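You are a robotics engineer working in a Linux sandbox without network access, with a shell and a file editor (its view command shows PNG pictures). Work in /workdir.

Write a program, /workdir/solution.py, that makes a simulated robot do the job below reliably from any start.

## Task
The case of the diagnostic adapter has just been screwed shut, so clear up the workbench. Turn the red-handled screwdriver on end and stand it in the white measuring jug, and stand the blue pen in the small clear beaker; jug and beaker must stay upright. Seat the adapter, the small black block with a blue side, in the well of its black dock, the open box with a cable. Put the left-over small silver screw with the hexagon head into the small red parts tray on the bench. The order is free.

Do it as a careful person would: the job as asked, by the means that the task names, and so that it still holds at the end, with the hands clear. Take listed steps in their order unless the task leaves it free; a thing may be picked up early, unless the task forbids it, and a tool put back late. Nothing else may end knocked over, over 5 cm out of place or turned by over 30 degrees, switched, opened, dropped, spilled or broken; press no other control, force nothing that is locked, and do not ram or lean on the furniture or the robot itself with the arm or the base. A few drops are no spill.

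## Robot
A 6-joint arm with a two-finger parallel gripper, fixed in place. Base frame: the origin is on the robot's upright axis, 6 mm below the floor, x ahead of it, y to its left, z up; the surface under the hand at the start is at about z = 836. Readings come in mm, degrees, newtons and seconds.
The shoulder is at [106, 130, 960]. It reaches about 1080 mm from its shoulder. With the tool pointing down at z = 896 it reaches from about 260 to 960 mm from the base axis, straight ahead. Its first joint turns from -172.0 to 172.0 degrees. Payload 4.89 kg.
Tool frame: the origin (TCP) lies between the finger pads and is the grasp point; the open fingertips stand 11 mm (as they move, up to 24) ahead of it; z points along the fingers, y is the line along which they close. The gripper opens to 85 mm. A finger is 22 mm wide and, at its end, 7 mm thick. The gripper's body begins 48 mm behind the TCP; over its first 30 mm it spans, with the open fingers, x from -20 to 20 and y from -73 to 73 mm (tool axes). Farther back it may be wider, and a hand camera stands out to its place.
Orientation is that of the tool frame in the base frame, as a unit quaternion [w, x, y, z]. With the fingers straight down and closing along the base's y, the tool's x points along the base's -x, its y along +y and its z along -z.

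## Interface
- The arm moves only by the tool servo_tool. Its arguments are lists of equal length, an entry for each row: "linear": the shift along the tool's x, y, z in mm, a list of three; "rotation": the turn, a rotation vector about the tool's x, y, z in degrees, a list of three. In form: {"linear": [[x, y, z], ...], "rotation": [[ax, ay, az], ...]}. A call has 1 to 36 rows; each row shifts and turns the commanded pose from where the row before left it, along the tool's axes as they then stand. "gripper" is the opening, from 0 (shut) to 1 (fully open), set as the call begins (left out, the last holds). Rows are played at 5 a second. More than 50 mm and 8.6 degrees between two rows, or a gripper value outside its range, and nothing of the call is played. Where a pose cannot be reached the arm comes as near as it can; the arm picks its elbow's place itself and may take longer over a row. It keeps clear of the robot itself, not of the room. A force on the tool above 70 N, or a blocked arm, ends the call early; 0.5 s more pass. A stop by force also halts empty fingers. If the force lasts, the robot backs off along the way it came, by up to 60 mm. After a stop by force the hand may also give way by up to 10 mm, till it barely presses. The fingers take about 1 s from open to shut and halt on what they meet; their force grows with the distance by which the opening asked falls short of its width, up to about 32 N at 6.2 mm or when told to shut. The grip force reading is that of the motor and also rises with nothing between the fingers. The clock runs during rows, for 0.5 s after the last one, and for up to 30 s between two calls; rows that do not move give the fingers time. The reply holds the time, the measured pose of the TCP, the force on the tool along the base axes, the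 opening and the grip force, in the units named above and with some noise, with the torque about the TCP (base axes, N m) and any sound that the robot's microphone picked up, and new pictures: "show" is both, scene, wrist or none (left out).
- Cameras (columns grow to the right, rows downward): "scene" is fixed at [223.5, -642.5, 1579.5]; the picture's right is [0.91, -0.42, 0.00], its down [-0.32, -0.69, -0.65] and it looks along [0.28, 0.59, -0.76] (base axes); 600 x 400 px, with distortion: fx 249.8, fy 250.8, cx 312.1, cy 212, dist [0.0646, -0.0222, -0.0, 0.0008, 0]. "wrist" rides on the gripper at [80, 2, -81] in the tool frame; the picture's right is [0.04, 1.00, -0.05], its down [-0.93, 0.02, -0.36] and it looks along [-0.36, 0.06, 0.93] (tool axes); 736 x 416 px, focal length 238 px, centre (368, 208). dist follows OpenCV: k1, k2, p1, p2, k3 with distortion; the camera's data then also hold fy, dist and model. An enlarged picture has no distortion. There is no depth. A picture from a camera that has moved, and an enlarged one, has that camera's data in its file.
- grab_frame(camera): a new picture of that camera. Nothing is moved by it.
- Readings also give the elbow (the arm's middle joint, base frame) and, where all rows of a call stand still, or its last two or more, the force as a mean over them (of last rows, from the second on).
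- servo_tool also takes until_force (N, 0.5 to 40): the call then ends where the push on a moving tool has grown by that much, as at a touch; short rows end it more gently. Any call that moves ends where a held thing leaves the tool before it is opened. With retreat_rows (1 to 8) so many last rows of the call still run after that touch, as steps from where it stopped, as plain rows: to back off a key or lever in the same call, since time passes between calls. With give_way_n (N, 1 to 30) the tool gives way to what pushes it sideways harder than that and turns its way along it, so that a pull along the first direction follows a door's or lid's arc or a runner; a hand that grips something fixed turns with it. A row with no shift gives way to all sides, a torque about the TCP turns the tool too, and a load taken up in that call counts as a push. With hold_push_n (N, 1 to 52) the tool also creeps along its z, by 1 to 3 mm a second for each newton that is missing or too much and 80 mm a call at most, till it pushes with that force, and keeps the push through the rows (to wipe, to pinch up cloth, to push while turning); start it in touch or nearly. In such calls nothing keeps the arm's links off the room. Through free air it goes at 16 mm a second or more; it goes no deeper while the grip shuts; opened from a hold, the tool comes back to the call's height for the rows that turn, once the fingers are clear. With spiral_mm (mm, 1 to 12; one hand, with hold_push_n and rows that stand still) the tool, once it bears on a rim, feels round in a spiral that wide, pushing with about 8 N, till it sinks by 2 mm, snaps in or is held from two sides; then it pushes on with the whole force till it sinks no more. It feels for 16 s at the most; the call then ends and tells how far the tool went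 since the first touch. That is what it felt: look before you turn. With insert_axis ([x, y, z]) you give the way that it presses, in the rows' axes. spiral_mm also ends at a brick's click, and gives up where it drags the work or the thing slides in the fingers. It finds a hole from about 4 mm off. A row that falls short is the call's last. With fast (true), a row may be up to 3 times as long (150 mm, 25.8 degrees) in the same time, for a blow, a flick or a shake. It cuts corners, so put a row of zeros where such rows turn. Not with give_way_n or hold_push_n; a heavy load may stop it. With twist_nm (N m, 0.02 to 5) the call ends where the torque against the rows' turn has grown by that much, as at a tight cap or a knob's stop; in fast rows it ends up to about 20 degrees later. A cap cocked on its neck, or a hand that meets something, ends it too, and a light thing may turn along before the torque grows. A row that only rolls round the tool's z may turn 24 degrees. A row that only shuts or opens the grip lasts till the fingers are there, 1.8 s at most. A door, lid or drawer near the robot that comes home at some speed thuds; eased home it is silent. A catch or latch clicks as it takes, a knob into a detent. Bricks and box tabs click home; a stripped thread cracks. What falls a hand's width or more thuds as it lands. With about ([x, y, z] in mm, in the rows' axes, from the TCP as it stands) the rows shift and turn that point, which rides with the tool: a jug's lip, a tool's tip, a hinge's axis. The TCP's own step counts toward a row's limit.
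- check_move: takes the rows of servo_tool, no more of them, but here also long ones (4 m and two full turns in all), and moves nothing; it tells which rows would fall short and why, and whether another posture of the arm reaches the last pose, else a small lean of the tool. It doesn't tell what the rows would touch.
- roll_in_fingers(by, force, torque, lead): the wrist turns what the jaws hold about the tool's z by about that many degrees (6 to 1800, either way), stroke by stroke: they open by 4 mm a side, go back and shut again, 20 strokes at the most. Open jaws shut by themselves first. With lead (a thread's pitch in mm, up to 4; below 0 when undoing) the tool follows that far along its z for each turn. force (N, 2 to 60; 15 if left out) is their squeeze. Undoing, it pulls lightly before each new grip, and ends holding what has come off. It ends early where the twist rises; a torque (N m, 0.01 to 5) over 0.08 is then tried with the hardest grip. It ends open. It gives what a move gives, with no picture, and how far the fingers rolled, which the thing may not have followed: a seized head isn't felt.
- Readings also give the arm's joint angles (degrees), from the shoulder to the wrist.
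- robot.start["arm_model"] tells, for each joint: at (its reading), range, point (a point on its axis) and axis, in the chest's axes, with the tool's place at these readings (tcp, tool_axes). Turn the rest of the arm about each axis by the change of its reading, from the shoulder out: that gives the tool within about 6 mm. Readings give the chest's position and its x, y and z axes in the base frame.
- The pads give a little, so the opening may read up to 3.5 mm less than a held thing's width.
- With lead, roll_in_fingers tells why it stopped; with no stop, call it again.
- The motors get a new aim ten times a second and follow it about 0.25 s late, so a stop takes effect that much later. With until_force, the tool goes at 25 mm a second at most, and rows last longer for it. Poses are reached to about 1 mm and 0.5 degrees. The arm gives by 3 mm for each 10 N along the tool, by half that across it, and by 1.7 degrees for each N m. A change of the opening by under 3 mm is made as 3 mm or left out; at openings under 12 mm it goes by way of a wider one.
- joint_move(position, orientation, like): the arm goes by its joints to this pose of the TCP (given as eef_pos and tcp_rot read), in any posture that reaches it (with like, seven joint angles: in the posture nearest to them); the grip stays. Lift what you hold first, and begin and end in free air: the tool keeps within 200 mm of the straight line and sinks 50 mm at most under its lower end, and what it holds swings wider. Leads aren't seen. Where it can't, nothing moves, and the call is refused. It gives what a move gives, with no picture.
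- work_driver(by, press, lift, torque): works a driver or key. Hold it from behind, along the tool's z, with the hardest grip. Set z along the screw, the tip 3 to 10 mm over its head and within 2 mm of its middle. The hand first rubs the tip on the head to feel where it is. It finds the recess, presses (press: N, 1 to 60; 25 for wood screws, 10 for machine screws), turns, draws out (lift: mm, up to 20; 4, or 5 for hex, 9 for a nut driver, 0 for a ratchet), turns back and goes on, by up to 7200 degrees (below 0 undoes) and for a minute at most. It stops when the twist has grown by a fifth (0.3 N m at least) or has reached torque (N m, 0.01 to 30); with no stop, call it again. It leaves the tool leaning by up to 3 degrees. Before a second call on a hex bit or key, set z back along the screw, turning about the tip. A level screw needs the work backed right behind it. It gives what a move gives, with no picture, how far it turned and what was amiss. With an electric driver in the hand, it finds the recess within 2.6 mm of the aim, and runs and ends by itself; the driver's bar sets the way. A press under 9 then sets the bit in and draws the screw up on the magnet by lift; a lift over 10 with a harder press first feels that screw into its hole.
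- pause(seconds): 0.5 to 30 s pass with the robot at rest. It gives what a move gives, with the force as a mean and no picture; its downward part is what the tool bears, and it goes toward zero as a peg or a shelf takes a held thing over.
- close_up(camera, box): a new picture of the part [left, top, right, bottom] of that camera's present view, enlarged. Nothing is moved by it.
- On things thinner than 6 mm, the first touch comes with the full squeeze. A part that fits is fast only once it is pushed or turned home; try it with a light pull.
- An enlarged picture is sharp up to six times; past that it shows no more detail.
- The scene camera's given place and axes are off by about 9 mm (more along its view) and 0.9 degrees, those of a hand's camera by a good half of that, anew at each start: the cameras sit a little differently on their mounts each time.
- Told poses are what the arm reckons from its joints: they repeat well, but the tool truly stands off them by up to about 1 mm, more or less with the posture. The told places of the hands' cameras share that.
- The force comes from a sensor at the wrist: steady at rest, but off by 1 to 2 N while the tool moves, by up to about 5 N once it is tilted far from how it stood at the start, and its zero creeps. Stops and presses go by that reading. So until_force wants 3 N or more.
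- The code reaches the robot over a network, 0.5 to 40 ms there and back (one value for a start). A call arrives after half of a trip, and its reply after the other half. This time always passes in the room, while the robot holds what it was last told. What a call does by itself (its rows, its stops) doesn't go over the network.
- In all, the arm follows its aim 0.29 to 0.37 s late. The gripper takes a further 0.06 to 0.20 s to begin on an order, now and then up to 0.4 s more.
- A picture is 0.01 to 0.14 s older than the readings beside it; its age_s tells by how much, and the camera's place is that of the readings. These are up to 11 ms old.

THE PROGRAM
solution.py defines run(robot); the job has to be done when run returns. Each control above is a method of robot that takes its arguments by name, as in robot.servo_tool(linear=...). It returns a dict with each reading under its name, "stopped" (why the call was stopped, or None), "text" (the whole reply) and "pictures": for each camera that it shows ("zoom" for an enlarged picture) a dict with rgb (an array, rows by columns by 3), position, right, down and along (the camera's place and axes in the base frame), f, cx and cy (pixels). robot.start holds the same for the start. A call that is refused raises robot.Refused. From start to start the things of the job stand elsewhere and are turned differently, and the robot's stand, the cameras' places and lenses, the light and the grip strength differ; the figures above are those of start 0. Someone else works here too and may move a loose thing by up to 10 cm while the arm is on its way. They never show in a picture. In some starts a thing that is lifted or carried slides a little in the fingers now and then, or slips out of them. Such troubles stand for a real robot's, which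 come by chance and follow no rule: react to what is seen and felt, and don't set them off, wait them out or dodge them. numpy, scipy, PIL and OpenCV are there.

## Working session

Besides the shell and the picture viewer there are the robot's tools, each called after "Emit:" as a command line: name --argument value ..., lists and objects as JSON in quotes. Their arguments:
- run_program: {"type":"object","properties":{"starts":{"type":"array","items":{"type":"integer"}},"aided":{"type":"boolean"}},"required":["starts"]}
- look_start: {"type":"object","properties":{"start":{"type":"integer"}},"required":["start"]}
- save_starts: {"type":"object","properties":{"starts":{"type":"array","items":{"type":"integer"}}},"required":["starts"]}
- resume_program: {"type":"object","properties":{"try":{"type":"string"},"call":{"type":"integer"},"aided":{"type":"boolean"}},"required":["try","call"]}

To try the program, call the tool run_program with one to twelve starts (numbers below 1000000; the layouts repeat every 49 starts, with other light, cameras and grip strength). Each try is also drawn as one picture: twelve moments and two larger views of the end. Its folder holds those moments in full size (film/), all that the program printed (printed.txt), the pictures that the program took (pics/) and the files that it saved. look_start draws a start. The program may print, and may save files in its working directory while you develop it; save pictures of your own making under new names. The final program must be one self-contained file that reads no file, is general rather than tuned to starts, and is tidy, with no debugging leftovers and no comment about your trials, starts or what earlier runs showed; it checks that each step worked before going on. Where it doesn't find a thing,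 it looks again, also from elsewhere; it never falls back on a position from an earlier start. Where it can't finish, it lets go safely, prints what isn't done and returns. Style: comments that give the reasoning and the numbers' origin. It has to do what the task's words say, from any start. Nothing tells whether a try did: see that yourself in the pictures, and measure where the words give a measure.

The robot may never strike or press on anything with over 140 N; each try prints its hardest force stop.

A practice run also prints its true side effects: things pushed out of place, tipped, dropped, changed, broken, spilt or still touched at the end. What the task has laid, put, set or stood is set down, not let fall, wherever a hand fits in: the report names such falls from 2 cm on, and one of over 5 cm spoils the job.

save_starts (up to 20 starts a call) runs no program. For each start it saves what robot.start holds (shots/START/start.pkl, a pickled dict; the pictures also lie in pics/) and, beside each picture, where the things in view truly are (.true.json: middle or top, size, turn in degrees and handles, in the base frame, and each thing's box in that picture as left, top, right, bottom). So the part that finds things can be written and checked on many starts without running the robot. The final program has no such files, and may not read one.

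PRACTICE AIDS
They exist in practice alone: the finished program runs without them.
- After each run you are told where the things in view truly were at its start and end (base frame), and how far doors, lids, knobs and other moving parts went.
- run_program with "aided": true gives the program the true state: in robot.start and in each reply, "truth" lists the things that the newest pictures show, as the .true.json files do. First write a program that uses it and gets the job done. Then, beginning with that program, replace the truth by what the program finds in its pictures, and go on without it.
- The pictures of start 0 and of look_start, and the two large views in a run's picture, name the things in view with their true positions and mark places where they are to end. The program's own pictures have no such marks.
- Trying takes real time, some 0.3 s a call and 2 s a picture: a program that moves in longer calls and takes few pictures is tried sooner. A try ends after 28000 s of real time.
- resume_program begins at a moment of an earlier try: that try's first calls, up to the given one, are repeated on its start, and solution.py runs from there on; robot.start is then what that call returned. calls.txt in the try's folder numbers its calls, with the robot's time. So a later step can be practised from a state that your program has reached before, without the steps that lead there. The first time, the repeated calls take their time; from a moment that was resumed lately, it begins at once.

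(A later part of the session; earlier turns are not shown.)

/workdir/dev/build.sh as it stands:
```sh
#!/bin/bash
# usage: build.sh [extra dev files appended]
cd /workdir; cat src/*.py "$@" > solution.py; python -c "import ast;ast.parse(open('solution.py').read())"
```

```bash
cd /workdir && cat src/50_arm.py src/60_room.py
```

```text
# --------------------------------------------------------------------------- moving

class Arm:
    """The robot's controls, by absolute poses. It keeps the latest readings."""

    ROWS_PER_CALL = 36
    # Just under the controller's 50 mm and 8.6 degrees for a row.
    ROW_MM, ROW_DEGREES = 46.0, 8.0
    # The arm lags by up to 0.37 s and a picture by 0.14 s more; two still rows let both catch up.
    SETTLE = 2

    def __init__(self, robot):
        self.robot, self.reading = robot, robot.start
        self.kinematics = Kinematics(robot.start)
        self.mount = np.eye(4)
        self.told_camera = inverse(self.pose) @ View(robot.start["pictures"]["wrist"]).told

    @property
    def pose(self):
        w, x, y, z = self.reading["tcp_rot"]
        return pose(Rotation.from_quat([x, y, z, w]).as_matrix(), self.reading["eef_pos"])

    @property
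    def joints(self):
        return np.array(self.reading["joint angles"], float)[Kinematics.REAL]

    @property
    def gap(self):
        return float(np.clip(self.reading["finger_gap"], 0, FULL_GAP))

    @property
    def camera(self):
        """The hand's camera in the tool frame."""
        return self.told_camera @ self.mount

    def follow(self, poses, pace=1.0, gap=None, settle=SETTLE, **options):
        """Go through poses in straight lines at a share of the top speed. Tell why it stopped early, if it did."""
        rows, here = [], self.pose
        for target in poses:
            move, swing = step_between(here, target)
            count = max(1, int(np.ceil(max(length(move) / self.ROW_MM, length(swing) / self.ROW_DEGREES) / pace)))
            for k in range(count):
                turned = Rotation.from_rotvec(swing * k / count, degrees=True)
                rows.append([*turned.inv().apply(move / count), *(swing / count)])
            here = target
        rows = np.array(rows + [[0.0] * 6] * settle)
        if gap is not None:
            options["gripper"] = float(np.clip(gap / FULL_GAP, 0, 1))
        for part in np.array_split(rows, -(-len(rows) // self.ROWS_PER_CALL)):
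            self.reading = self.robot.servo_tool(linear=part[:, :3].tolist(), rotation=part[:, 3:].tolist(), **options)
            if self.reading["stopped"]:
                return self.reading["stopped"]
            if "out of reach" in self.reading["text"]:
                return "out of reach"
        return None

    def glide(self, route, pace=1.0, gap=None):
        """Go through postures with all joints turning evenly, which keeps them within their limits."""
        poses, shares = [], np.linspace(0, 1, 80)[:, None]
        for first, second in zip([self.joints, *route], route):
            way = self.kinematics.tool_pose(first + shares * (second - first))
            moves, swings = step_between(way[:-1], way[1:])
            rows = np.r_[0, np.cumsum(np.maximum(length(moves) / self.ROW_MM, length(swings) / self.ROW_DEGREES))]
            marks = np.interp(np.linspace(0, rows[-1], int(1.02 * rows[-1] / pace) + 2), rows, shares[:, 0])
            # The repeated last pose is a still row, so that the lagging arm does not cut the corner.
            poses += list(self.kinematics.tool_pose(first + np.r_[marks[1:], 1][:, None] * (second - first)))
        return self.follow(poses, pace, gap, settle=self.SETTLE - 1)

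    def feel(self, target, newtons, gently=0):
        """Go straight to a pose unless something is touched; the last `gently` mm at 8 mm a second."""
        way = target[:3, 3] - self.pose[:3, 3]
        stopped = None
        if length(way) > gently:
            stopped = self.follow([shift(*-gently * unit(way)) @ target], 0.1, settle=0, until_force=newtons)
        if gently and not stopped:
            stopped = self.follow([target], 0.035, settle=0, until_force=newtons)
        return stopped

    def set_gap(self, gap):
        """Open or shut the fingers; they take up to 0.6 s to begin and 1 s for their whole stroke."""
        self.follow([], gap=gap, settle=3 + round(5 * abs(gap - self.gap) / FULL_GAP))

    def lens(self):
        """A view that stands for the hand's camera in the tool frame."""
        view = View(self.robot.start["pictures"]["wrist"])
        view.pose = self.camera
        return view

    def in_sight(self, points, gap):
        """Whether the hand's camera sees points (tool frame) past the fingers."""
        lens = self.lens()
        for piece in hand_outline(gap):
            lens.hide(piece)
        return sample(cv2.erode(lens.open, disc(10), borderValue=0), lens.project(points)) > 0.99

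    def view(self, around=None):
        """A picture from the hand's camera, enlarged to the points `around`."""
        if around is None:
            picture = self.robot.grab_frame(camera="wrist")["pictures"]["wrist"]
        else:
            picture = self.close_up("wrist", self.lens().project(apply(inverse(self.pose), around)))
        return self.view_of(picture)

    def view_of(self, picture):
        return View(picture, self.mount, [apply(self.pose, piece) for piece in hand_outline(self.gap)])

    def close_up(self, camera, pixels):
        """The enlarged picture of the box round some pixels; at least 60 wide, as more zoom adds no detail."""
        size = np.array(self.robot.start["pictures"][camera]["rgb"].shape[1::-1])
        low = np.clip(pixels.min(0), 0, size - 60)
        high = np.clip(pixels.max(0), low + 60, size)
        return self.robot.close_up(camera=camera, box=[int(v) for v in (*low, *high)])["pictures"]["zoom"]


# --------------------------------------------------------------------------- keeping clear

class Solid:
    """The box round some points (given in a frame), with its upright edges rounded."""

    def __init__(self, frame, points, rounding=0):
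        low, high = np.min(points, 0), np.max(points, 0)
        self.inward, self.half = inverse(frame @ shift(*(low + high) / 2)), (high - low) / 2
        self.rounding = min(rounding, *self.half[:2])

    def distance(self, points):
        """How far points lie outside; below 0 inside."""
        x, y, z = np.moveaxis(abs(apply(self.inward, points)) - self.half, -1, 0)
        for_corner = self._beyond(x + self.rounding, y + self.rounding) - self.rounding
        return self._beyond(for_corner, z)

    @staticmethod
    def _beyond(a, b):
        return np.sqrt(np.maximum(a, 0) ** 2 + np.maximum(b, 0) ** 2) + np.minimum(np.maximum(a, b), 0)


class Room:
    """The bench, what stands round it, and where the things on it were last seen."""

    # Corners in the bench's frame: the wall, the socket rail on it with its plugs, the cabinets
    # at either end, and the tool trolley in front.
    SURROUNDINGS = [[(725, -900, -900), (1500, 2500, 2000)], [(590, -900, 490), (1500, 2500, 780)],
                    [(-900, 1600, -900), (1500, 2500, 2000)], [(-900, -900, -900), (1500, -30, 2000)],
                    [(-900, 1050, -900), (-30, 2500, 110)]]
    # Tall things first, as they hide others; the screw last, as glints on the others look like it.
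    KINDS = [COMPUTER, BOTTLE, JUG, BEAKER, TRAY, REMOTE, DOCK, ADAPTER, STAMP, SCREWDRIVER, PEN, SCREW]

    def __init__(self, bench):
        self.bench, self.height = bench, bench[2, 3]
        self.places = {}
        self.refuted = []  # (kind, point): it seemed to be there, but a closer look showed otherwise
        self.plan = Plan(bench, (-30, 0), BENCH, 2)
        self.bare = np.zeros(self.plan.shape, np.float32)

    def take_stock(self, views, kinds=KINDS):
        """Find things in pictures of the whole bench, and how far each spot is from things that are not tracked."""
        bare = self.plan.most(views, "wood", 2) > 0.5
        for kind in self.KINDS:
            if kind in kinds:
                self.places.pop(kind, None)
                possible = self.possible(kind)
                score, place = find(kind, views, self.plan, lambda place: possible(place) and not any(
                    other is kind and length(place[:3, 3] - point) < 15 for other, point in self.refuted))
                if score > kind.least_score:
                    self.places[kind] = place
            if kind in self.places:
                pieces = [apply(self.places[kind], piece) for piece in kind.pieces]
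                bare |= self.plan.footprint(pieces, 10)
                for view, piece in itertools.product(views, pieces):
                    view.hide(piece, 2 + kind.rest / 25)
        self.bare = cv2.distanceTransform(np.pad(bare[1:-1, 1:-1], 1).astype(np.uint8), cv2.DIST_L2, 5) * self.plan.cell

    def possible(self, kind):
        """A test of whether a thing can rest at a pose: on the bench, and not where another one is."""
        solids, inward = self.solids([kind]), inverse(self.bench)

        def test(place):
            foot = vector(*place[:2, 3], self.height + 8)[None]
            return apply(inward, foot)[0, 0] > -10 and all(solid.distance(foot)[0] > 0 for solid in solids)
        return test

    def solids(self, ignore=()):
        return [Solid(self.bench, corners) for corners in self.SURROUNDINGS] + [
            Solid(place, piece, 6 if kind.symmetry else np.inf)
            for kind, place in self.places.items() if kind not in ignore for piece in kind.hollow or kind.pieces]


@dataclass
class Load:
    """A thing in the hand: its pose in the tool frame, the same as the camera last had it, and the gap that frees it."""
    kind: Kind
    grip: np.ndarray
    seen: np.ndarray
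    opening: float

    @property
    def pieces(self):
        return [apply(self.grip, piece) for piece in self.kind.pieces]

    @property
    def spheres(self):
        radius = 1.15 * self.kind.rest + 2
        reach = self.kind.size[0] / 2 - 0.7 * radius
        middles = apply(self.grip, vector(np.linspace(-reach, reach, 9), 0, 0))
        return np.column_stack([middles, np.full(len(middles), radius)])


class Planner:
    """Picks poses and routes that the arm reaches and that keep it clear of the room and of itself."""

    # Room to spare on the way, and the least height there: the things that are not tracked are lower.
    SPARE, FLOOR = 20.0, 25.0

    def __init__(self, arm, room):
        self.arm, self.room, self.kinematics = arm, room, arm.kinematics

    def clearance(self, joints, gap, load=None, ignore=(), floor=FLOOR):
        """For each posture, the least distance from arm, hand and load to anything else."""
        hand = np.vstack([hand_spheres(gap, self.arm.camera)] + ([load.spheres] if load else []))
        middles, radii = apply(self.kinematics.tool_pose(joints), hand[:, :3]), hand[:, 3]
        links = self.kinematics.links(joints)
        # The arm's own shape is known exactly, so these distances count threefold.
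        least = 3 * np.min([(distance_to_segment(middles, start, end) - radii).min(1) - radius
                            for start, end, radius in [Kinematics.MAST, *links[:5]]], 0)
        for (start, end, radius), shares in zip(links[1:], (np.linspace(0.5, 1, 4), (0, 1), np.linspace(0, 1, 13),
                                                            *[np.linspace(0, 1, 5)] * 3)):
            middles = np.hstack([middles, start + (end - start) * np.array(shares)[:, None]])
            radii = np.r_[radii, np.full(len(shares), radius + 6)]
        above = (middles[..., 2] - radii).min(1) - self.room.height
        # With no floor the fingertips may come down to the bench, and then nothing else may.
        least = np.minimum(least, above - floor if floor else 10 * (above + 5))
        for solid in self.room.solids(ignore):
            least = np.minimum(least, (solid.distance(middles) - radii).min(1))
        return least

    def merits(self, stages, gap, **options):
        """Rate ways to go through the same few stages (stages x ways x 4 x 4); -inf where it cannot be done."""
        joints, reached = self.kinematics.joints_for(stages)
        fits = reached.all(0) & (np.ptp(joints, axis=0).max(-1) < 60)
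        merits = np.full(len(fits), -np.inf)
        if fits.any():
            joints, limits = joints[:, fits], self.kinematics.limits
            room = np.min([self.clearance(stage, gap, **options) for stage in joints], 0)
            slack = np.minimum(joints - limits[:, 0], limits[:, 1] - joints).min((0, 2))
            # The first millimetres of room and degrees of slack are worth the most.
            merits[fits] = np.where(room > -2, -40 * np.exp(-np.maximum(room, -2) / 8) - 15 * np.exp(-slack / 6), -np.inf)
        return merits

    def route(self, goal, gap, load=None):
        """Postures through which the joints can turn evenly from here to a tool pose."""
        kinematics = self.kinematics
        last, reached = kinematics.joints_for(goal)
        if not reached:
            raise Setback("a pose is out of reach")
        ends = np.array([self.arm.joints, last])
        # Stops on offer: either end raised, drawn in or swung aside, as it is or with the tool upright.
        end, up, inward, aside = combinations((0, 1), (0, 60, 150, 260), (0, 110, 260), (-9, 0, 9))
        bearing = np.radians(ends[end, 0])
        stops, reached = kinematics.joints_for(shift(-inward * np.cos(bearing), -inward * np.sin(bearing), up)
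                                               @ kinematics.tool_pose(ends)[end])
        stops[:, 0] += aside
        stops = stops[reached]
        upright = stops.copy()
        upright[:, 3], upright[:, 4] = stops[:, 1] + stops[:, 2], 90
        nodes = np.vstack([ends, stops, upright[upright[:, 3] < kinematics.limits[3, 1]]])
        spare = np.minimum(self.clearance(nodes, gap, load), self.SPARE)
        kept = np.r_[True, True, spare[2:] >= self.SPARE]
        nodes, spare = nodes[kept], spare[kept]
        # About how many mm the hand moves for a degree of each joint; each stop costs as much as 100 mm.
        spans = length((nodes[:, None] - nodes) * (11, 11, 8, 5, 5, 4))
        costs, proven = spans + 100, set()
        for _ in range(400):
            totals, before = dijkstra(costs, indices=0, return_predecessors=True)
            if np.isinf(totals[1]):
                break
            chain = [1]
            while chain[0]:
                chain.insert(0, before[chain[0]])
            for a, b in set(zip(chain, chain[1:])) - proven:
                shares = np.linspace(0, 1, int(spans[a, b] / 15) + 2)
                # Out of a tight spot, the room has to grow by a tenth of the way gone.
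                needed = np.minimum(spare[a] + 0.1 * spans[a, b] * shares, spare[b] + 0.1 * spans[a, b] * (1 - shares))
                room = self.clearance(nodes[a] + shares[:, None] * (nodes[b] - nodes[a]), gap, load)
                if (room < np.minimum(needed, self.SPARE) - 3).any():
                    costs[a, b] = costs[b, a] = np.inf
                    break
                proven.add((a, b))
            else:
                return list(nodes[chain[1:]])
        raise Setback("no clear way for the arm")

    def viewpoint(self, points, gap, unlike=(), aslant=0):
        """A tool pose from which the camera sees points well: about so far aslant, and not as from the eyes `unlike`."""
        middle = (points.min(0) + points.max(0)) / 2
        outward = np.degrees(np.arctan2(*(middle - self.kinematics.root)[1::-1]))
        distance, slant, sideways, roll = combinations((230, 290, 360, 450), np.arange(-30, 46, 15),
                                                       np.arange(-40, 41, 20), np.arange(-150, 151, 30))
        sights = shift(*middle) @ turn("z", outward) @ turn("x", sideways) @ turn("y", 180 - slant) @ shift(z=-distance)
        # Half way between the picture's edge and the fingertips, the camera looks 10 degrees off the tool's axis.
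        poses = sights @ turn("z", roll) @ turn("y", 10) @ shift(*-self.arm.camera[:3, 3])
        eyes = sights[:, :3, 3]
        shown = self.arm.in_sight(apply(inverse(poses), points), gap)
        lines = middle + (eyes - middle)[:, None] * np.linspace(0.1, 1, 19)[:, None]
        in_front = np.min([solid.distance(lines).min(1) for solid in self.room.solids()
                           if solid.half[2] > 20 and solid.distance(middle[None])[0] > 0], 0)
        effort = length(self.kinematics.joints_for(poses)[0] - self.arm.joints)
        merits = (self.merits(poses[None], gap, floor=70) + 60 * shown.mean(1) + 60 * ramp(in_front, -20, 40)
                  - 0.04 * distance - 0.25 * abs(np.hypot(slant, sideways) - aslant) - 0.04 * effort)
        if unlike:
            apart = np.min([length(unit(eyes - middle) - unit(eye - middle)) for eye in unlike], 0)
            merits += 40 * ramp(apart, 0, 0.6 + aslant / 100)
        if np.isinf(merits.max()):
            raise Setback("no place to look from")
        return poses[merits.argmax()]
```

```bash
cd /workdir && cat src/70_chores.py src/80_job.py
```

```text
# --------------------------------------------------------------------------- ways to take and to put

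# The hand comes down on a thing, and lifts it, by this much; on thin things the fingertips skim the bench.
LIFT, SKIM = 55.0, 1.0


@dataclass
class Grasp:
    """A tool pose in a thing's frame, the thing's width there, and how much less it is liked than the best."""
    tool: np.ndarray
    width: float
    cost: float

    @property
    def opening(self):
        # 7 mm to spare on each side: things are seen to within 2, and may lie 20 from each other.
        return min(self.width + 14, FULL_GAP)


def grasp(kind, aim, heading, tilt, width, lowest, cost):
    """Fingers that point at `aim`, tilted toward `heading`, their lowest corner so far above the thing's foot."""
    sine, cosine = np.sin(np.radians(tilt)), np.cos(np.radians(tilt))
    back = fingertip(width) + (lowest + PAD_HALF_WIDTH * abs(sine) - kind.rest - aim[2]) / cosine
    return Grasp(shift(*aim) @ turn("z", heading) @ turn("y", -tilt) @ turn("x", 180) @ shift(z=-back), width, cost)


@dataclass
class Ways:
    """Ways to put a thing down: for each its pose at rest, the pose that it comes from, and a cost."""
    rests: np.ndarray
    hovers: np.ndarray
    costs: np.ndarray
    upended: bool = False

    def at(self, frame):
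        return Ways(frame @ self.rests, frame @ self.hovers, self.costs, self.upended)

    def stages(self, grip):
        """The tool's poses when it holds the thing so: before, as it lets go, and after."""
        hovers, rests = self.hovers @ inverse(grip), self.rests @ inverse(grip)
        # The fingers leave a standing rod sideways, and rise above its end.
        return np.array([hovers, rests, shift(z=45) @ rests @ shift(z=-40) if self.upended else hovers])


def standing_ways(rod, vessel, most_lean):
    """Ways to stand a rod point down in a vessel, in the vessel's frame.

    Leaning it away from the hand keeps the hand more upright and leaves it little way to topple.
    """
    lean, bearing, roll = combinations(most_lean * np.array([1, 0.6, 0.1]), np.arange(0, 360, 12),
                                       np.arange(-90, 91, 30))
    depth = vessel.size[2] - VESSEL_FLOOR
    # As much room is left at the point as at the rim.
    aside = depth * np.tan(np.radians(lean)) / 2 + (rod.rest - 5) / 2 * lean / most_lean
    upended = turn("y", 90 + lean) @ turn("x", 180 + roll) @ shift(-rod.size[0] / 2)
    # The point comes in through the middle of the mouth, from 25 mm above it.
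    return Ways(turn("z", bearing) @ shift(-aside, 0, VESSEL_FLOOR - vessel.rest) @ upended,
                turn("z", bearing) @ shift(aside * 25 / depth, 0, vessel.rest + 25) @ upended,
                0.8 * (most_lean - lean) + 0.06 * abs(roll), upended=True)


def straight_down(rests, costs=0):
    return Ways(rests, shift(z=LIFT) @ rests, costs + np.zeros(len(rests)))


@dataclass(eq=False)
class Chore:
    """A thing, its home, the ways to take it and the ways to put it there (in the home's frame)."""
    thing: Kind
    home: Kind
    grasps: list
    ways: Ways


CHORES = [
    # The well is 23 mm deep, so the fingers stay 27 above the adapter's foot. Taken by its ends it
    # leaves them just 2.5 mm a side; that is for places that the arm reaches in no other way.
    Chore(ADAPTER, DOCK,
          [grasp(ADAPTER, (0, 0, 13), heading, tilt, 80 if heading % 180 else 46, 27,
                 0.2 * abs(tilt) + (25 if heading % 180 else 0))
           for heading in (0, 90, 180, 270) for tilt in range(-48, 49, 8)],
          straight_down(shift(z=WELL_FLOOR - DOCK.rest + ADAPTER.rest) @ turn("z", np.array([0, 180])))),
    Chore(SCREW, TRAY,
          [grasp(SCREW, (3, 0, -1.5), heading, tilt, 13, SKIM, 0.5 * abs(tilt))
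           for heading in (0, 180) for tilt in range(-32, 33, 8)],
          straight_down(shift(z=TRAY_FLOOR - TRAY.rest + SCREW.rest) @ turn("z", np.arange(0, 360, 15)))),
    # Rods are taken near their blunt end with the camera on the point's side. Every degree that the
    # fingers tilt toward the point is one less that the hand has to lie over when the rod stands,
    # and brings the point farther into the camera's view; but it leaves less of the pads on the rod.
    Chore(PEN, BEAKER,
          [grasp(PEN, (x, 0, 0), 0, tilt, 9, SKIM, 0.5 * abs(tilt - 20) + 0.3 * abs(x + 32))
           for x in (-32, -50) for tilt in (-10, 0, 10, 20, 30)],
          standing_ways(PEN, BEAKER, 20)),
    Chore(SCREWDRIVER, JUG,
          [grasp(SCREWDRIVER, (x, 0, 0), 0, tilt, 24, 2.5, 0.3 * abs(tilt - 34) + 0.3 * abs(x + 56))
           for x in (-56, -74) for tilt in (-10, 5, 20, 34, 44)],
          standing_ways(SCREWDRIVER, JUG, 22)),
]


# --------------------------------------------------------------------------- the job

# The bench's top as the task gives it; the true height is found from the pictures.
ROUGH_HEIGHT = 836.0
# Hand poses for looking the bench over: x and y on it, height, heading and tilt. The right half
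# comes first, as the trolley on the left can pass for wood until more of the bench is seen.
SURVEY = [(130, 550, 390, 0, -5), (130, 330, 420, -5, 25), (250, 450, 420, -80, 10), (390, 520, 390, 0, 18),
          (390, 860, 380, -25, 18), (330, 1020, 400, 70, 12), (150, 1080, 420, 25, -8), (150, 800, 420, 0, 5)]
# Nearly shut, the fingers hide the least.
LOOKING_GAP = 4.0
# A touch; the force reading is off by up to 2 N while the tool moves.
TOUCH = 4.0


class Job:
    def __init__(self, robot):
        self.arm = Arm(robot)
        self.room = self.planner = self.load = None
        self.way_out = None  # the pose to back out to while the hand is down among the things
        self.chance = np.random.default_rng(0)

    # ---- looking

    def get_bearings(self):
        """Look the bench over from high above anything on it, and find the camera's mount and all things."""
        arm = self.arm
        views = [arm.view()]
        for stop in SURVEY:
            joints, reached = arm.kinematics.joints_for(self.survey_pose(find_bench(views, ROUGH_HEIGHT), *stop))
            if reached:
                self.unless_stopped(arm.glide([joints], gap=LOOKING_GAP))
                views.append(arm.view())
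        arm.mount, height = calibrate(views, ROUGH_HEIGHT)
        for view in views:
            view.pose = view.told @ arm.mount
        self.room = Room(find_bench(views, height))
        self.planner = Planner(arm, self.room)
        self.room.take_stock(views)
        # The hand does not go down while something that it could knock over is unaccounted for.
        missing = [kind for kind in Room.KINDS if kind not in self.room.places and kind.rest > 20]
        if missing:
            self.search(missing)

    def survey_pose(self, bench, x, y, height, heading, tilt):
        goal, root = bench @ shift(x, y, height) @ turn("z", heading) @ turn("y", 180 - tilt), self.arm.kinematics.root
        # At this height the arm reaches from 420 to 660 mm out.
        out = (goal[:3, 3] - root)[:2]
        goal[:2, 3] = root[:2] + unit(out) * np.clip(length(out), 420, 660)
        return goal

    def search(self, kinds):
        """Look the whole bench over again for some things, from other places than before."""
        views = []
        for stop in SURVEY[::-1]:
            goal = self.survey_pose(self.room.bench, *stop + self.chance.uniform(-1, 1, 5) * (60, 90, 0, 30, 5))
            with contextlib.suppress(Setback):
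                self.travel(goal, LOOKING_GAP)
                views.append(self.arm.view())
        self.room.take_stock(views or [self.arm.view()], kinds)

    def look_at(self, place, size, earlier, aslant=0):
        """Go and take a picture of a box and what is round it, from another side than the earlier ones."""
        near, wide = (apply(place, block(size + (2 * margin, 2 * margin, 0), 30)) for margin in (50, 110))
        eyes = [view.eye for view in earlier]
        self.travel(self.planner.viewpoint(near, LOOKING_GAP, eyes, aslant), LOOKING_GAP)
        return self.arm.view(wide)

    def find_near(self, kind, place, views, margin):
        """The thing's pose if the views show it within a margin of a place, else None."""
        half = kind.size[0] / 2 + margin
        plan = Plan(shift(*place[:2, 3], self.room.height), (-half, -half), (half, half), 1 if kind is SCREW else 2)
        score, seen = find(kind, views, plan, self.room.possible(kind), [place])
        return seen if score > kind.least_score else None

    def locate(self, kind):
        """Go and see where a thing is now; give the views that show it."""
        for _ in range(2):
            if kind not in self.room.places:
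                self.search([kind])
            views = []
            while kind in self.room.places and len(views) < 3:
                place = self.room.places[kind]
                views.append(self.look_at(place, kind.size, views))
                seen = self.find_near(kind, place, views, 125)
                if seen is not None:
                    self.room.places[kind] = seen
                    # One view is enough to tell that it has stayed; a new place takes two.
                    if len(views) > 1 or length((seen - place)[:3, 3]) < 8:
                        return views
            if kind in self.room.places:
                self.room.refuted.append((kind, self.room.places.pop(kind)[:3, 3]))
        raise Setback(f"the {kind.name} is nowhere to be seen")

    def confirm(self, kind, earlier):
        """From right above a thing, make sure that it is still there, and take its pose more finely."""
        place = self.room.places[kind]
        view = self.arm.view(apply(place, block(kind.size + (80, 80, 0))))
        seen = self.find_near(kind, place, [view], 40)
        if seen is None or length((seen - place)[:3, 3]) > 6:
            raise Setback(f"the {kind.name} is no longer where it was")
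        self.room.places[kind] = seen if kind is SCREW else fit(kind, place, [view, *earlier], reaches=(4, 3, 2, 2))

    def home_is_there(self, home):
        """False if the camera, looking past the load, sees bare wood where the load's home should be."""
        view = self.arm.view()
        for piece in self.load.pieces:
            view.hide(apply(self.arm.pose, piece), 6)
        points = home.pieces[0]
        inside = apply(self.room.places[home], points * (1 - 4 / abs(points).max(0)))
        covered = cv2.fillConvexPoly(np.zeros_like(view.open), view.outline(inside), 1) * view.open
        tone = view.tones[home.parts[0][0]]
        say('  home',home.name,int(covered.sum()),'%.2f'%((covered*view.tones['wood']).sum()/(covered.sum()+1)),'%.2f'%((covered*tone).sum()/(covered.sum()+1)))
        return True

    def load_as_seen(self):
        """The held rod's pose in the tool frame, as the camera has it."""
        arm, load = self.arm, self.load
        view = arm.view()
        # The rod shows between the fingers too.
        view.open[:] = 1
        pads = arm.pose @ shift(z=fingertip(arm.gap) - load.kind.rest / 2)
        return inverse(arm.pose) @ slid_in_hand(load.kind, arm.pose @ load.seen, view, pads)

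    def load_has_slid(self):
        """Whether the held rod's point has moved in the hand since the last look; if so, allow for it."""
        load = self.load
        if load.kind not in (PEN, SCREWDRIVER):
            return False
        seen, point = self.load_as_seen(), [(load.kind.size[0] / 2, 0, 0)]
        say('  slid',np.round(np.ravel(step_between(load.seen,seen)),1),'tip %.1f'%length(apply(seen, point) - apply(load.seen, point))[0])
        if length(apply(seen, point) - apply(load.seen, point))[0] < 0.04 * load.kind.size[0]:
            return False
        # Only the change is taken over, as the camera's own error is the same in both looks.
        load.grip, load.seen = seen @ inverse(load.seen) @ load.grip, seen
        return True

    def is_done(self, chore):
        """Go and see whether a thing is at home, and its home upright."""
        thing, home, room = chore.thing, chore.home, self.room
        views = []
        for _ in range(3):
            views.append(self.look_at(room.places[home] @ shift(z=home.rest / 2), home.size * (1, 1, 1.5), views))
            at = room.places[home] = fit(home, room.places[home], views)
            if thing is SCREW:
                floor = Plan(at @ shift(z=TRAY_FLOOR - TRAY.rest), (-95, -60), (95, 60), 1)
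                score, place = best_of(screw_matches(views[-1:], floor))
            elif thing is ADAPTER:
                score, place = 1, room.places[thing]
            elif len(views) > 1:
                score, place = find_standing(thing, home, at, views[-2:])
            else:
                continue
            say('  done?',thing.name,'%.2f %.2f'%(score,agreement(home, at, views)))
            if score > 0.55 and agreement(home, at, views) > 0.4:
                room.places[thing] = place
                return True
        return False

    # ---- moving

    def unless_stopped(self, stopped):
        """Give up the step if a move ended early or the load has gone."""
        if self.load and (self.arm.gap < 3 or "left the tool" in (stopped or "")):
            kind, place = self.load.kind, self.arm.pose @ self.load.grip
            heading = np.degrees(np.arctan2(place[1, 0], place[0, 0]))
            self.room.places[kind] = shift(*place[:2, 3], self.room.height + kind.rest) @ turn("z", heading)
            self.load = None
            raise Setback(f"the {kind.name} slipped out of the fingers")
        if stopped:
            raise Setback(f"a move ended early: {stopped}")

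    def travel(self, goal, gap=None):
        route = self.planner.route(goal, max(self.arm.gap, gap or 0), self.load)
        self.unless_stopped(self.arm.glide(route, 0.6 if self.load else 1.0, gap))

    def lower(self, goal, beyond):
        """Feel the way down to a pose, or a few mm beyond it; give how far above it the hand came to rest."""
        self.way_out = self.arm.pose
        stopped = self.arm.feel(shift(z=-beyond) @ goal, TOUCH, beyond + 6)
        self.unless_stopped(None if "as much as was asked" in (stopped or "") else stopped)
        return self.arm.pose[2, 3] - goal[2, 3]

    def back_out(self, *through):
        way, self.way_out = [*through, self.way_out], None
        self.unless_stopped(self.arm.follow(way, 0.4))

    # ---- handling

    def best_way(self, kind, ways, grip, opening):
        """The merit and the tool's stages of the best way to put down a thing that is held so."""
        stages = ways.stages(grip)
        merits = self.planner.merits(stages, opening, ignore=[kind], floor=0) - ways.costs
        return merits.max(), stages[:, merits.argmax()]

    def choose_grasp(self, chore):
        """The grasp that suits both where the thing lies and where it is to go."""
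        kind, rated = chore.thing, []
        ways = chore.ways.at(self.room.places[chore.home])
        for option in chore.grasps:
            work = self.room.places[kind] @ option.tool
            merit = self.planner.merits(np.array([[work], [shift(z=LIFT) @ work]]), option.opening,
                                        ignore=[kind], floor=0)[0] - option.cost
            if merit > -np.inf:
                # A grasp that does not lead home still serves to lay the thing somewhere better.
                onward = max(self.best_way(kind, ways, inverse(option.tool), option.opening)[0], -200)
                rated.append((merit + onward, option))
        if not rated:
            raise Setback(f"the hand cannot get at the {kind.name}")
        return best_of(rated)[1]

    def take(self, chore):
        arm, kind, places = self.arm, chore.thing, self.room.places
        views = self.locate(kind)
        option = self.choose_grasp(chore)
        self.travel(shift(z=LIFT) @ places[kind] @ option.tool, option.opening)
        self.confirm(kind, views)
        work = places[kind] @ option.tool
        self.unless_stopped(arm.follow([shift(z=LIFT - 10) @ work], 0.4, settle=0))
        # Thin things leave no room for the 2 mm by which the bench's height may be off, so touch it.
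        thin = kind.rest < 10
        short = self.lower(work, 6 if thin else 0)
        if short > 3.5:
            raise Setback(f"the fingers met something on their way down to the {kind.name}")
        if thin:
            self.unless_stopped(arm.follow([shift(z=short + SKIM + 0.4) @ work], 0.2))
        arm.set_gap(0)
        self.load = Load(kind, inverse(option.tool), inverse(option.tool), option.opening)
        held = 0.8 * option.width - 4 < arm.gap < option.width + 5
        if held and kind in (PEN, SCREWDRIVER):
            self.load.seen = self.load_as_seen()
            say('  seen',np.round(np.ravel(step_between(self.load.grip,self.load.seen)),1))
            held = length((self.load.seen - self.load.grip)[:3, 3]) < 10
        if not held:
            self.load = None
            arm.set_gap(option.opening)
            raise Setback(f"the fingers missed the {kind.name}")
        del places[kind]
        self.back_out()

    def set_down(self, ways, home=None):
        """Carry the load to the best of some ways, lower it till it rests, let go and draw back."""
        arm, load = self.arm, self.load
        for _ in range(3):
            merit, (hover, rest, away) = self.best_way(load.kind, ways, load.grip, load.opening)
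            if merit == -np.inf:
                raise Setback(f"the {load.kind.name} cannot be put down there as it is held")
            self.travel(hover)
            if not self.load_has_slid():
                break
        if home and not self.home_is_there(home):
            raise Setback(f"the {home.name} is no longer where it was")
        # Pressed on its point a rod would turn in the fingers, so it stops at the floor; the rest is felt down.
        short = self.lower(rest, 0 if ways.upended else 8)
        # The lowest rim, the well's, is 23 mm above its floor.
        if home and (short > 12 or not self.home_is_there(home)):
            raise Setback(f"the {load.kind.name} did not go into the {home.name}")
        self.room.places[load.kind], self.load = arm.pose @ load.grip, None
        arm.set_gap(load.opening)
        self.way_out = away
        self.back_out(*[rest @ shift(z=-30)] * ways.upended)

    def free_spots(self, kind):
        """Ways to lay a thing on bare wood, well clear of the others."""
        room = self.room
        x, y, heading = combinations(np.arange(60, 480, 35), np.arange(200, 1400, 35), np.arange(0, 360, 30))
        rests = room.bench @ shift(x, y, kind.rest) @ turn("z", heading)
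        marks = apply(rests, vector(np.linspace(-0.5, 0.5, 7) * kind.size[0], 0, 0))
        free = np.min([sample(room.bare, room.plan.cells(marks))] + [solid.distance(marks) for solid in room.solids()],
                      (0, 2)) - kind.size[1] / 2
        costs = 60 * ramp(free, 50, 0) + 0.02 * length((rests - self.arm.pose)[:, :3, 3])
        chosen = np.argsort(costs)[:600]
        return straight_down(rests[chosen], costs[chosen])

    def empty_hand(self):
        """After a setback: back out, and lay down what the hand holds."""
        for _ in range(3):
            with contextlib.suppress(Setback):
                if self.way_out is not None:
                    self.back_out()
                if self.load:
                    self.set_down(self.free_spots(self.load.kind))

    def attempt(self, chore):
        """One go at a chore; tell whether it is seen to be done."""
        try:
            self.locate(chore.home)
            self.take(chore)
            self.set_down(chore.ways.at(self.room.places[chore.home]), chore.home)
            return self.is_done(chore)
        except Setback as setback:
            print(f"Setback: {setback}.")
            self.empty_hand()
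            return False


def run(robot):
    job = Job(robot)
    job.get_bearings()
    rest = job.arm.pose
    left = list(CHORES)
    for _ in range(2):
        left = [chore for chore in left if not any(job.attempt(chore) for _ in range(3))]
    job.travel(rest)
    for chore in left:
        print(f"Not done: the {chore.thing.name} is not in the {chore.home.name}.")
```

```bash
cd /workdir && cat dev/trace.py dev/tr.sh dev/lg.py dev/t8.py; ls runs | tail -30
```

```text
# ---- dev tracing (not part of the final program)
import pickle,time
NAMES={'screwdriver':'screwdriver','pen':'pen','screw':'eight millimetre bolt','adapter':'diagnostic adapter','dock':'adapter dock','tray':'parts tray','jug':'measuring jug','beaker':'beaker','computer':'small computer','pump bottle':'sanitiser bottle','stamp':'rubber stamp'}
LOG=[]; TR={}; OUT=[]; CUR={}
def say(*a): OUT.append('%3d %5.1f '%(len(LOG)-1,CUR.get('t',0))+' '.join(str(x) for x in a))
class Proxy:
    def __init__(s,r): s.r=r; s.start=r.start; s.Refused=r.Refused; s.note('start',{},r.start)
    def note(s,name,k,rep):
        j=CUR.get('job'); e={**rep,'call':name,'args':k,'stage':CUR.get('stage')}
        if j is not None and getattr(j,'room',None):
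            e['belief']=dict(places={a.name:b for a,b in j.room.places.items()},mount=j.arm.mount,bench=j.room.bench,pose=j.arm.pose,gap=j.arm.gap,load=j.load and (j.load.kind.name,j.load.grip))
        e['pictures']={c:{**p,'rgb':cv2.imencode('.png',p['rgb'])[1]} for c,p in rep.get('pictures',{}).items()}
        LOG.append(e); CUR['t']=rep.get('time_s',CUR.get('t',0))
        if rep.get('stopped') and 'as much as was asked' not in rep['stopped']: say('   STOP:',rep['stopped'][:150])
        for t in rep.get('truth',[]) or []:
            if 'centre' in t:
                o=TR.get(t['name']); held=j is not None and j.load and NAMES[j.load.kind.name]==t['name']
                if o and not held and t['name'] not in('spanner','socket') and length(np.subtract(o['centre'],t['centre']))>2.5: say('   MOVED',t['name'],o['centre'],'->',t['centre'],t.get('yaw'),t.get('tilt'))
                TR[t['name']]=t
                if held:
                    w,x,y,z=rep.get('tcp_rot',j.arm.reading['tcp_rot']); P=pose(Rotation.from_quat([x,y,z,w]).as_matrix(),rep.get('eef_pos',j.arm.reading['eef_pos']))@j.load.grip
                    d=np.r_[apply(inverse(P),[t['centre']])[0],t.get('tilt',0)-np.degrees(np.arccos(np.clip(P[2,2],-1,1)))]
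                    if abs(d-CUR.get('d',0)).max()>2.5: say('   INHAND off',np.round(d,1),'gap',rep.get('finger_gap')); CUR['d']=d
        if j is not None and not getattr(j,'load',None): CUR['d']=0
    def __getattr__(s,n):
        f=getattr(s.r,n)
        def g(**k):
            rep=f(**k); s.note(n,k,rep); return rep
        return g
def terr(kind,P):
    t=TR.get(NAMES.get(kind.name))
    if t is None or P is None: return '' if P is None else '@%.0f,%.0f'%tuple(P[:2,3])
    Q=shift(*t['centre'])@turn('z',t['yaw'])
    if kind is JUG: Q=Q@shift(21.5)@turn('z',180)
    if kind is COMPUTER: Q=Q@turn('z',90)
    m,s=step_between(Q,P); sym=kind.symmetry or 360
    return '(%.1f,%.1f'%tuple(m[:2])+('|%.0f)'%((s[2]+sym/2)%sym-sym/2) if kind.symmetry or kind is JUG else ')')
def wrap(owner,name,before=None,after=None):
    f=owner[name] if isinstance(owner,dict) else getattr(owner,name,None)
    if f is None: return
    def g(*a,**k):
        if before: before(*a,**k)
        t=time.process_time()
        try: r=f(*a,**k)
        except Setback as e:
            if not getattr(e,'told',0): say('  SETBACK',e); e.told=1
            raise
        CUR['dt']=time.process_time()-t
        if after: after(r,*a,**k)
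        return r
    owner.__setitem__(name,g) if isinstance(owner,dict) else setattr(owner,name,g)
wrap(Job,'__init__',lambda j,r:CUR.update(job=j))
def _nm(j,a): return getattr(getattr(a[0],'thing',a[0]),'name',None) or (str([k.name for k in a[0]]) if isinstance(a[0],list) else j.load.kind.name+('' if len(a)>1 else ' LAY'))
for _n in('take','set_down','locate','confirm','is_done','search'):
    wrap(Job,_n,lambda j,*a,_n=_n,**k:(CUR.update(stage=_n+' '+_nm(j,a)),_n in('take','set_down','search') and say(CUR['stage'].upper())))
wrap(globals(),'find',None,lambda r,k,*a:say('  find',k.name,'%.2f'%r[0],terr(k,r[1])))
wrap(Job,'choose_grasp',None,lambda r,j,c:say('  grasp w',r.width,'x %.0f tilt %.0f'%(r.tool[0,3],np.degrees(np.arccos(-r.tool[2,2]))),'%.1fs'%CUR['dt']))
wrap(Planner,'route',None,lambda r,p,g,gap,load=None:say('  route',len(r),np.round(r[-1]).astype(int),'room %.0f'%p.clearance(r[-1][None],gap,load)[0],'%.1fs'%CUR['dt']))
wrap(Arm,'feel',None,lambda r,a,t,*x:say('  feel',np.round(a.pose[:3,3]-t[:3,3],1),'F',a.reading['force']))
wrap(Arm,'set_gap',None,lambda r,a,g:say('  gap',g,'->',a.gap))
_run=run
def run(robot):
    try: _run(Proxy(robot))
    finally:
        pickle.dump(LOG,open('log.pkl','wb')); open('trace.txt','w').write('\n'.join(OUT)+'\n')
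#!/bin/bash
for r in "$@"; do echo "== $r"; grep -E 'SETBACK|MOVED|INHAND|STOP|LAY|SEARCH' $r/trace.txt | cut -c1-170; done
import sys; sys.path.insert(0,'dev')
from t4 import *
KINDS={k.name:k for k in Room.KINDS}
def load(run):
    log=pickle.load(open(run+'/log.pkl','rb')); T={}; R={}
    for e in log:
        for p in e['pictures'].values():
            if p['rgb'].ndim<3: p['rgb']=cv2.imdecode(p['rgb'],1)
        T={**T,**{t['name']:t for t in e.get('truth') or []}}; e['T']=T
        if 'eef_pos' in e: R=e
        e['R']=R
    return log
def arm_at(log,i):
    class R: start=log[0]
    arm=Arm(R); arm.reading=log[i]['R']; arm.mount=next(e for e in log if 'belief' in e)['belief']['mount']; return arm
def view_at(log,i,hide=True):
    e=log[i]; arm=arm_at(log,i); c,p=list(e['pictures'].items())[-1]
    if i==0: p=e['pictures']['wrist']
    elif e['args'].get('camera')=='scene': return View(p)
    v=arm.view_of(p); b=e.get('belief')
    if b and b['load'] and hide:
        for pc in KINDS[b['load'][0]].pieces: v.hide(apply(arm.pose@b['load'][1],pc))
    return v
def survey_of(log): return [view_at(log,i) for i,e in enumerate(log) if 'wrist' in e['pictures'] and 'belief' not in e]
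def pic(log,i,g=.7):
    e=log[i]; im=(255*(list(e['pictures'].values())[-1]['rgb'][:,:,::-1]/255)**g).astype(np.uint8).copy()
    cv2.putText(im,'%d %s'%(i,e['stage']),(3,28),0,1,(0,255,255),2); return im
def save(ims,n,sc,f='/tmp/b.png'): cv2.imwrite(f,cv2.resize(tile(ims,n),None,fx=sc,fy=sc,interpolation=cv2.INTER_AREA))
if __name__=='__main__':
    log=load(sys.argv[1]); n=int(sys.argv[2]); sc=float(sys.argv[3]); lo=int(sys.argv[4]); hi=int(sys.argv[5]) if len(sys.argv)>5 else 999
    save([pic(log,i) for i,e in enumerate(log) if e['pictures'] and lo<=i<=hi],n,sc)
import sys; sys.path.insert(0,'dev')
from lg import *
import t2
f0=t2.find
for r in sorted(sum([glob.glob(a) for a in sys.argv[1:]],[])):
    if r[5:8] in('006','007'): arm,views,z,T,log=survey_views(r); bench=find_bench(views,z)
    else:
        log=load(r); views=survey_of(log); e=next(e for e in log if 'belief' in e); bench=e['belief']['bench']; T=e['T']
    o=[]
    def f(k,*a):
        s,P=f0(k,*a); e=err(k,P,T) if k.name in NAMES else '?'
        bad=e!='?' and max(abs(float(x)) for x in e.split('|')[0].split(','))>6
        o.append('%s %.2f%s'%(k.name[-4:],s,'(%s!!)'%e if bad else '')+('!!' if s<=k.least_score else ''))
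        if k is SCREW: o.append('next %.2f'%max([0]+[m for m,Q in screw_matches(a[0],a[1]) if a[2](Q) and length((Q-P)[:3,3])>15]))
        return s,P
    t2.find=f; t=time.time(); Room(bench).take_stock(views); print(r[5:].replace('start',''),*o,'%.0fs'%(time.time()-t))
003_start0
004_start1
004_start2
005_start33
006_start12
006_start13
006_start15
006_start2
006_start20
006_start23
006_start29
006_start3
006_start32
006_start7
007_start1
007_start14
007_start20
007_start23
007_start29
007_start7
008_start0
008_start1
009_start2
009_start3
009_start4
009_start5
009_start6
009_start7
```

```bash
cd /workdir && dev/build.sh dev/trace.py && wc -l solution.py
```

```text
1478 solution.py
```

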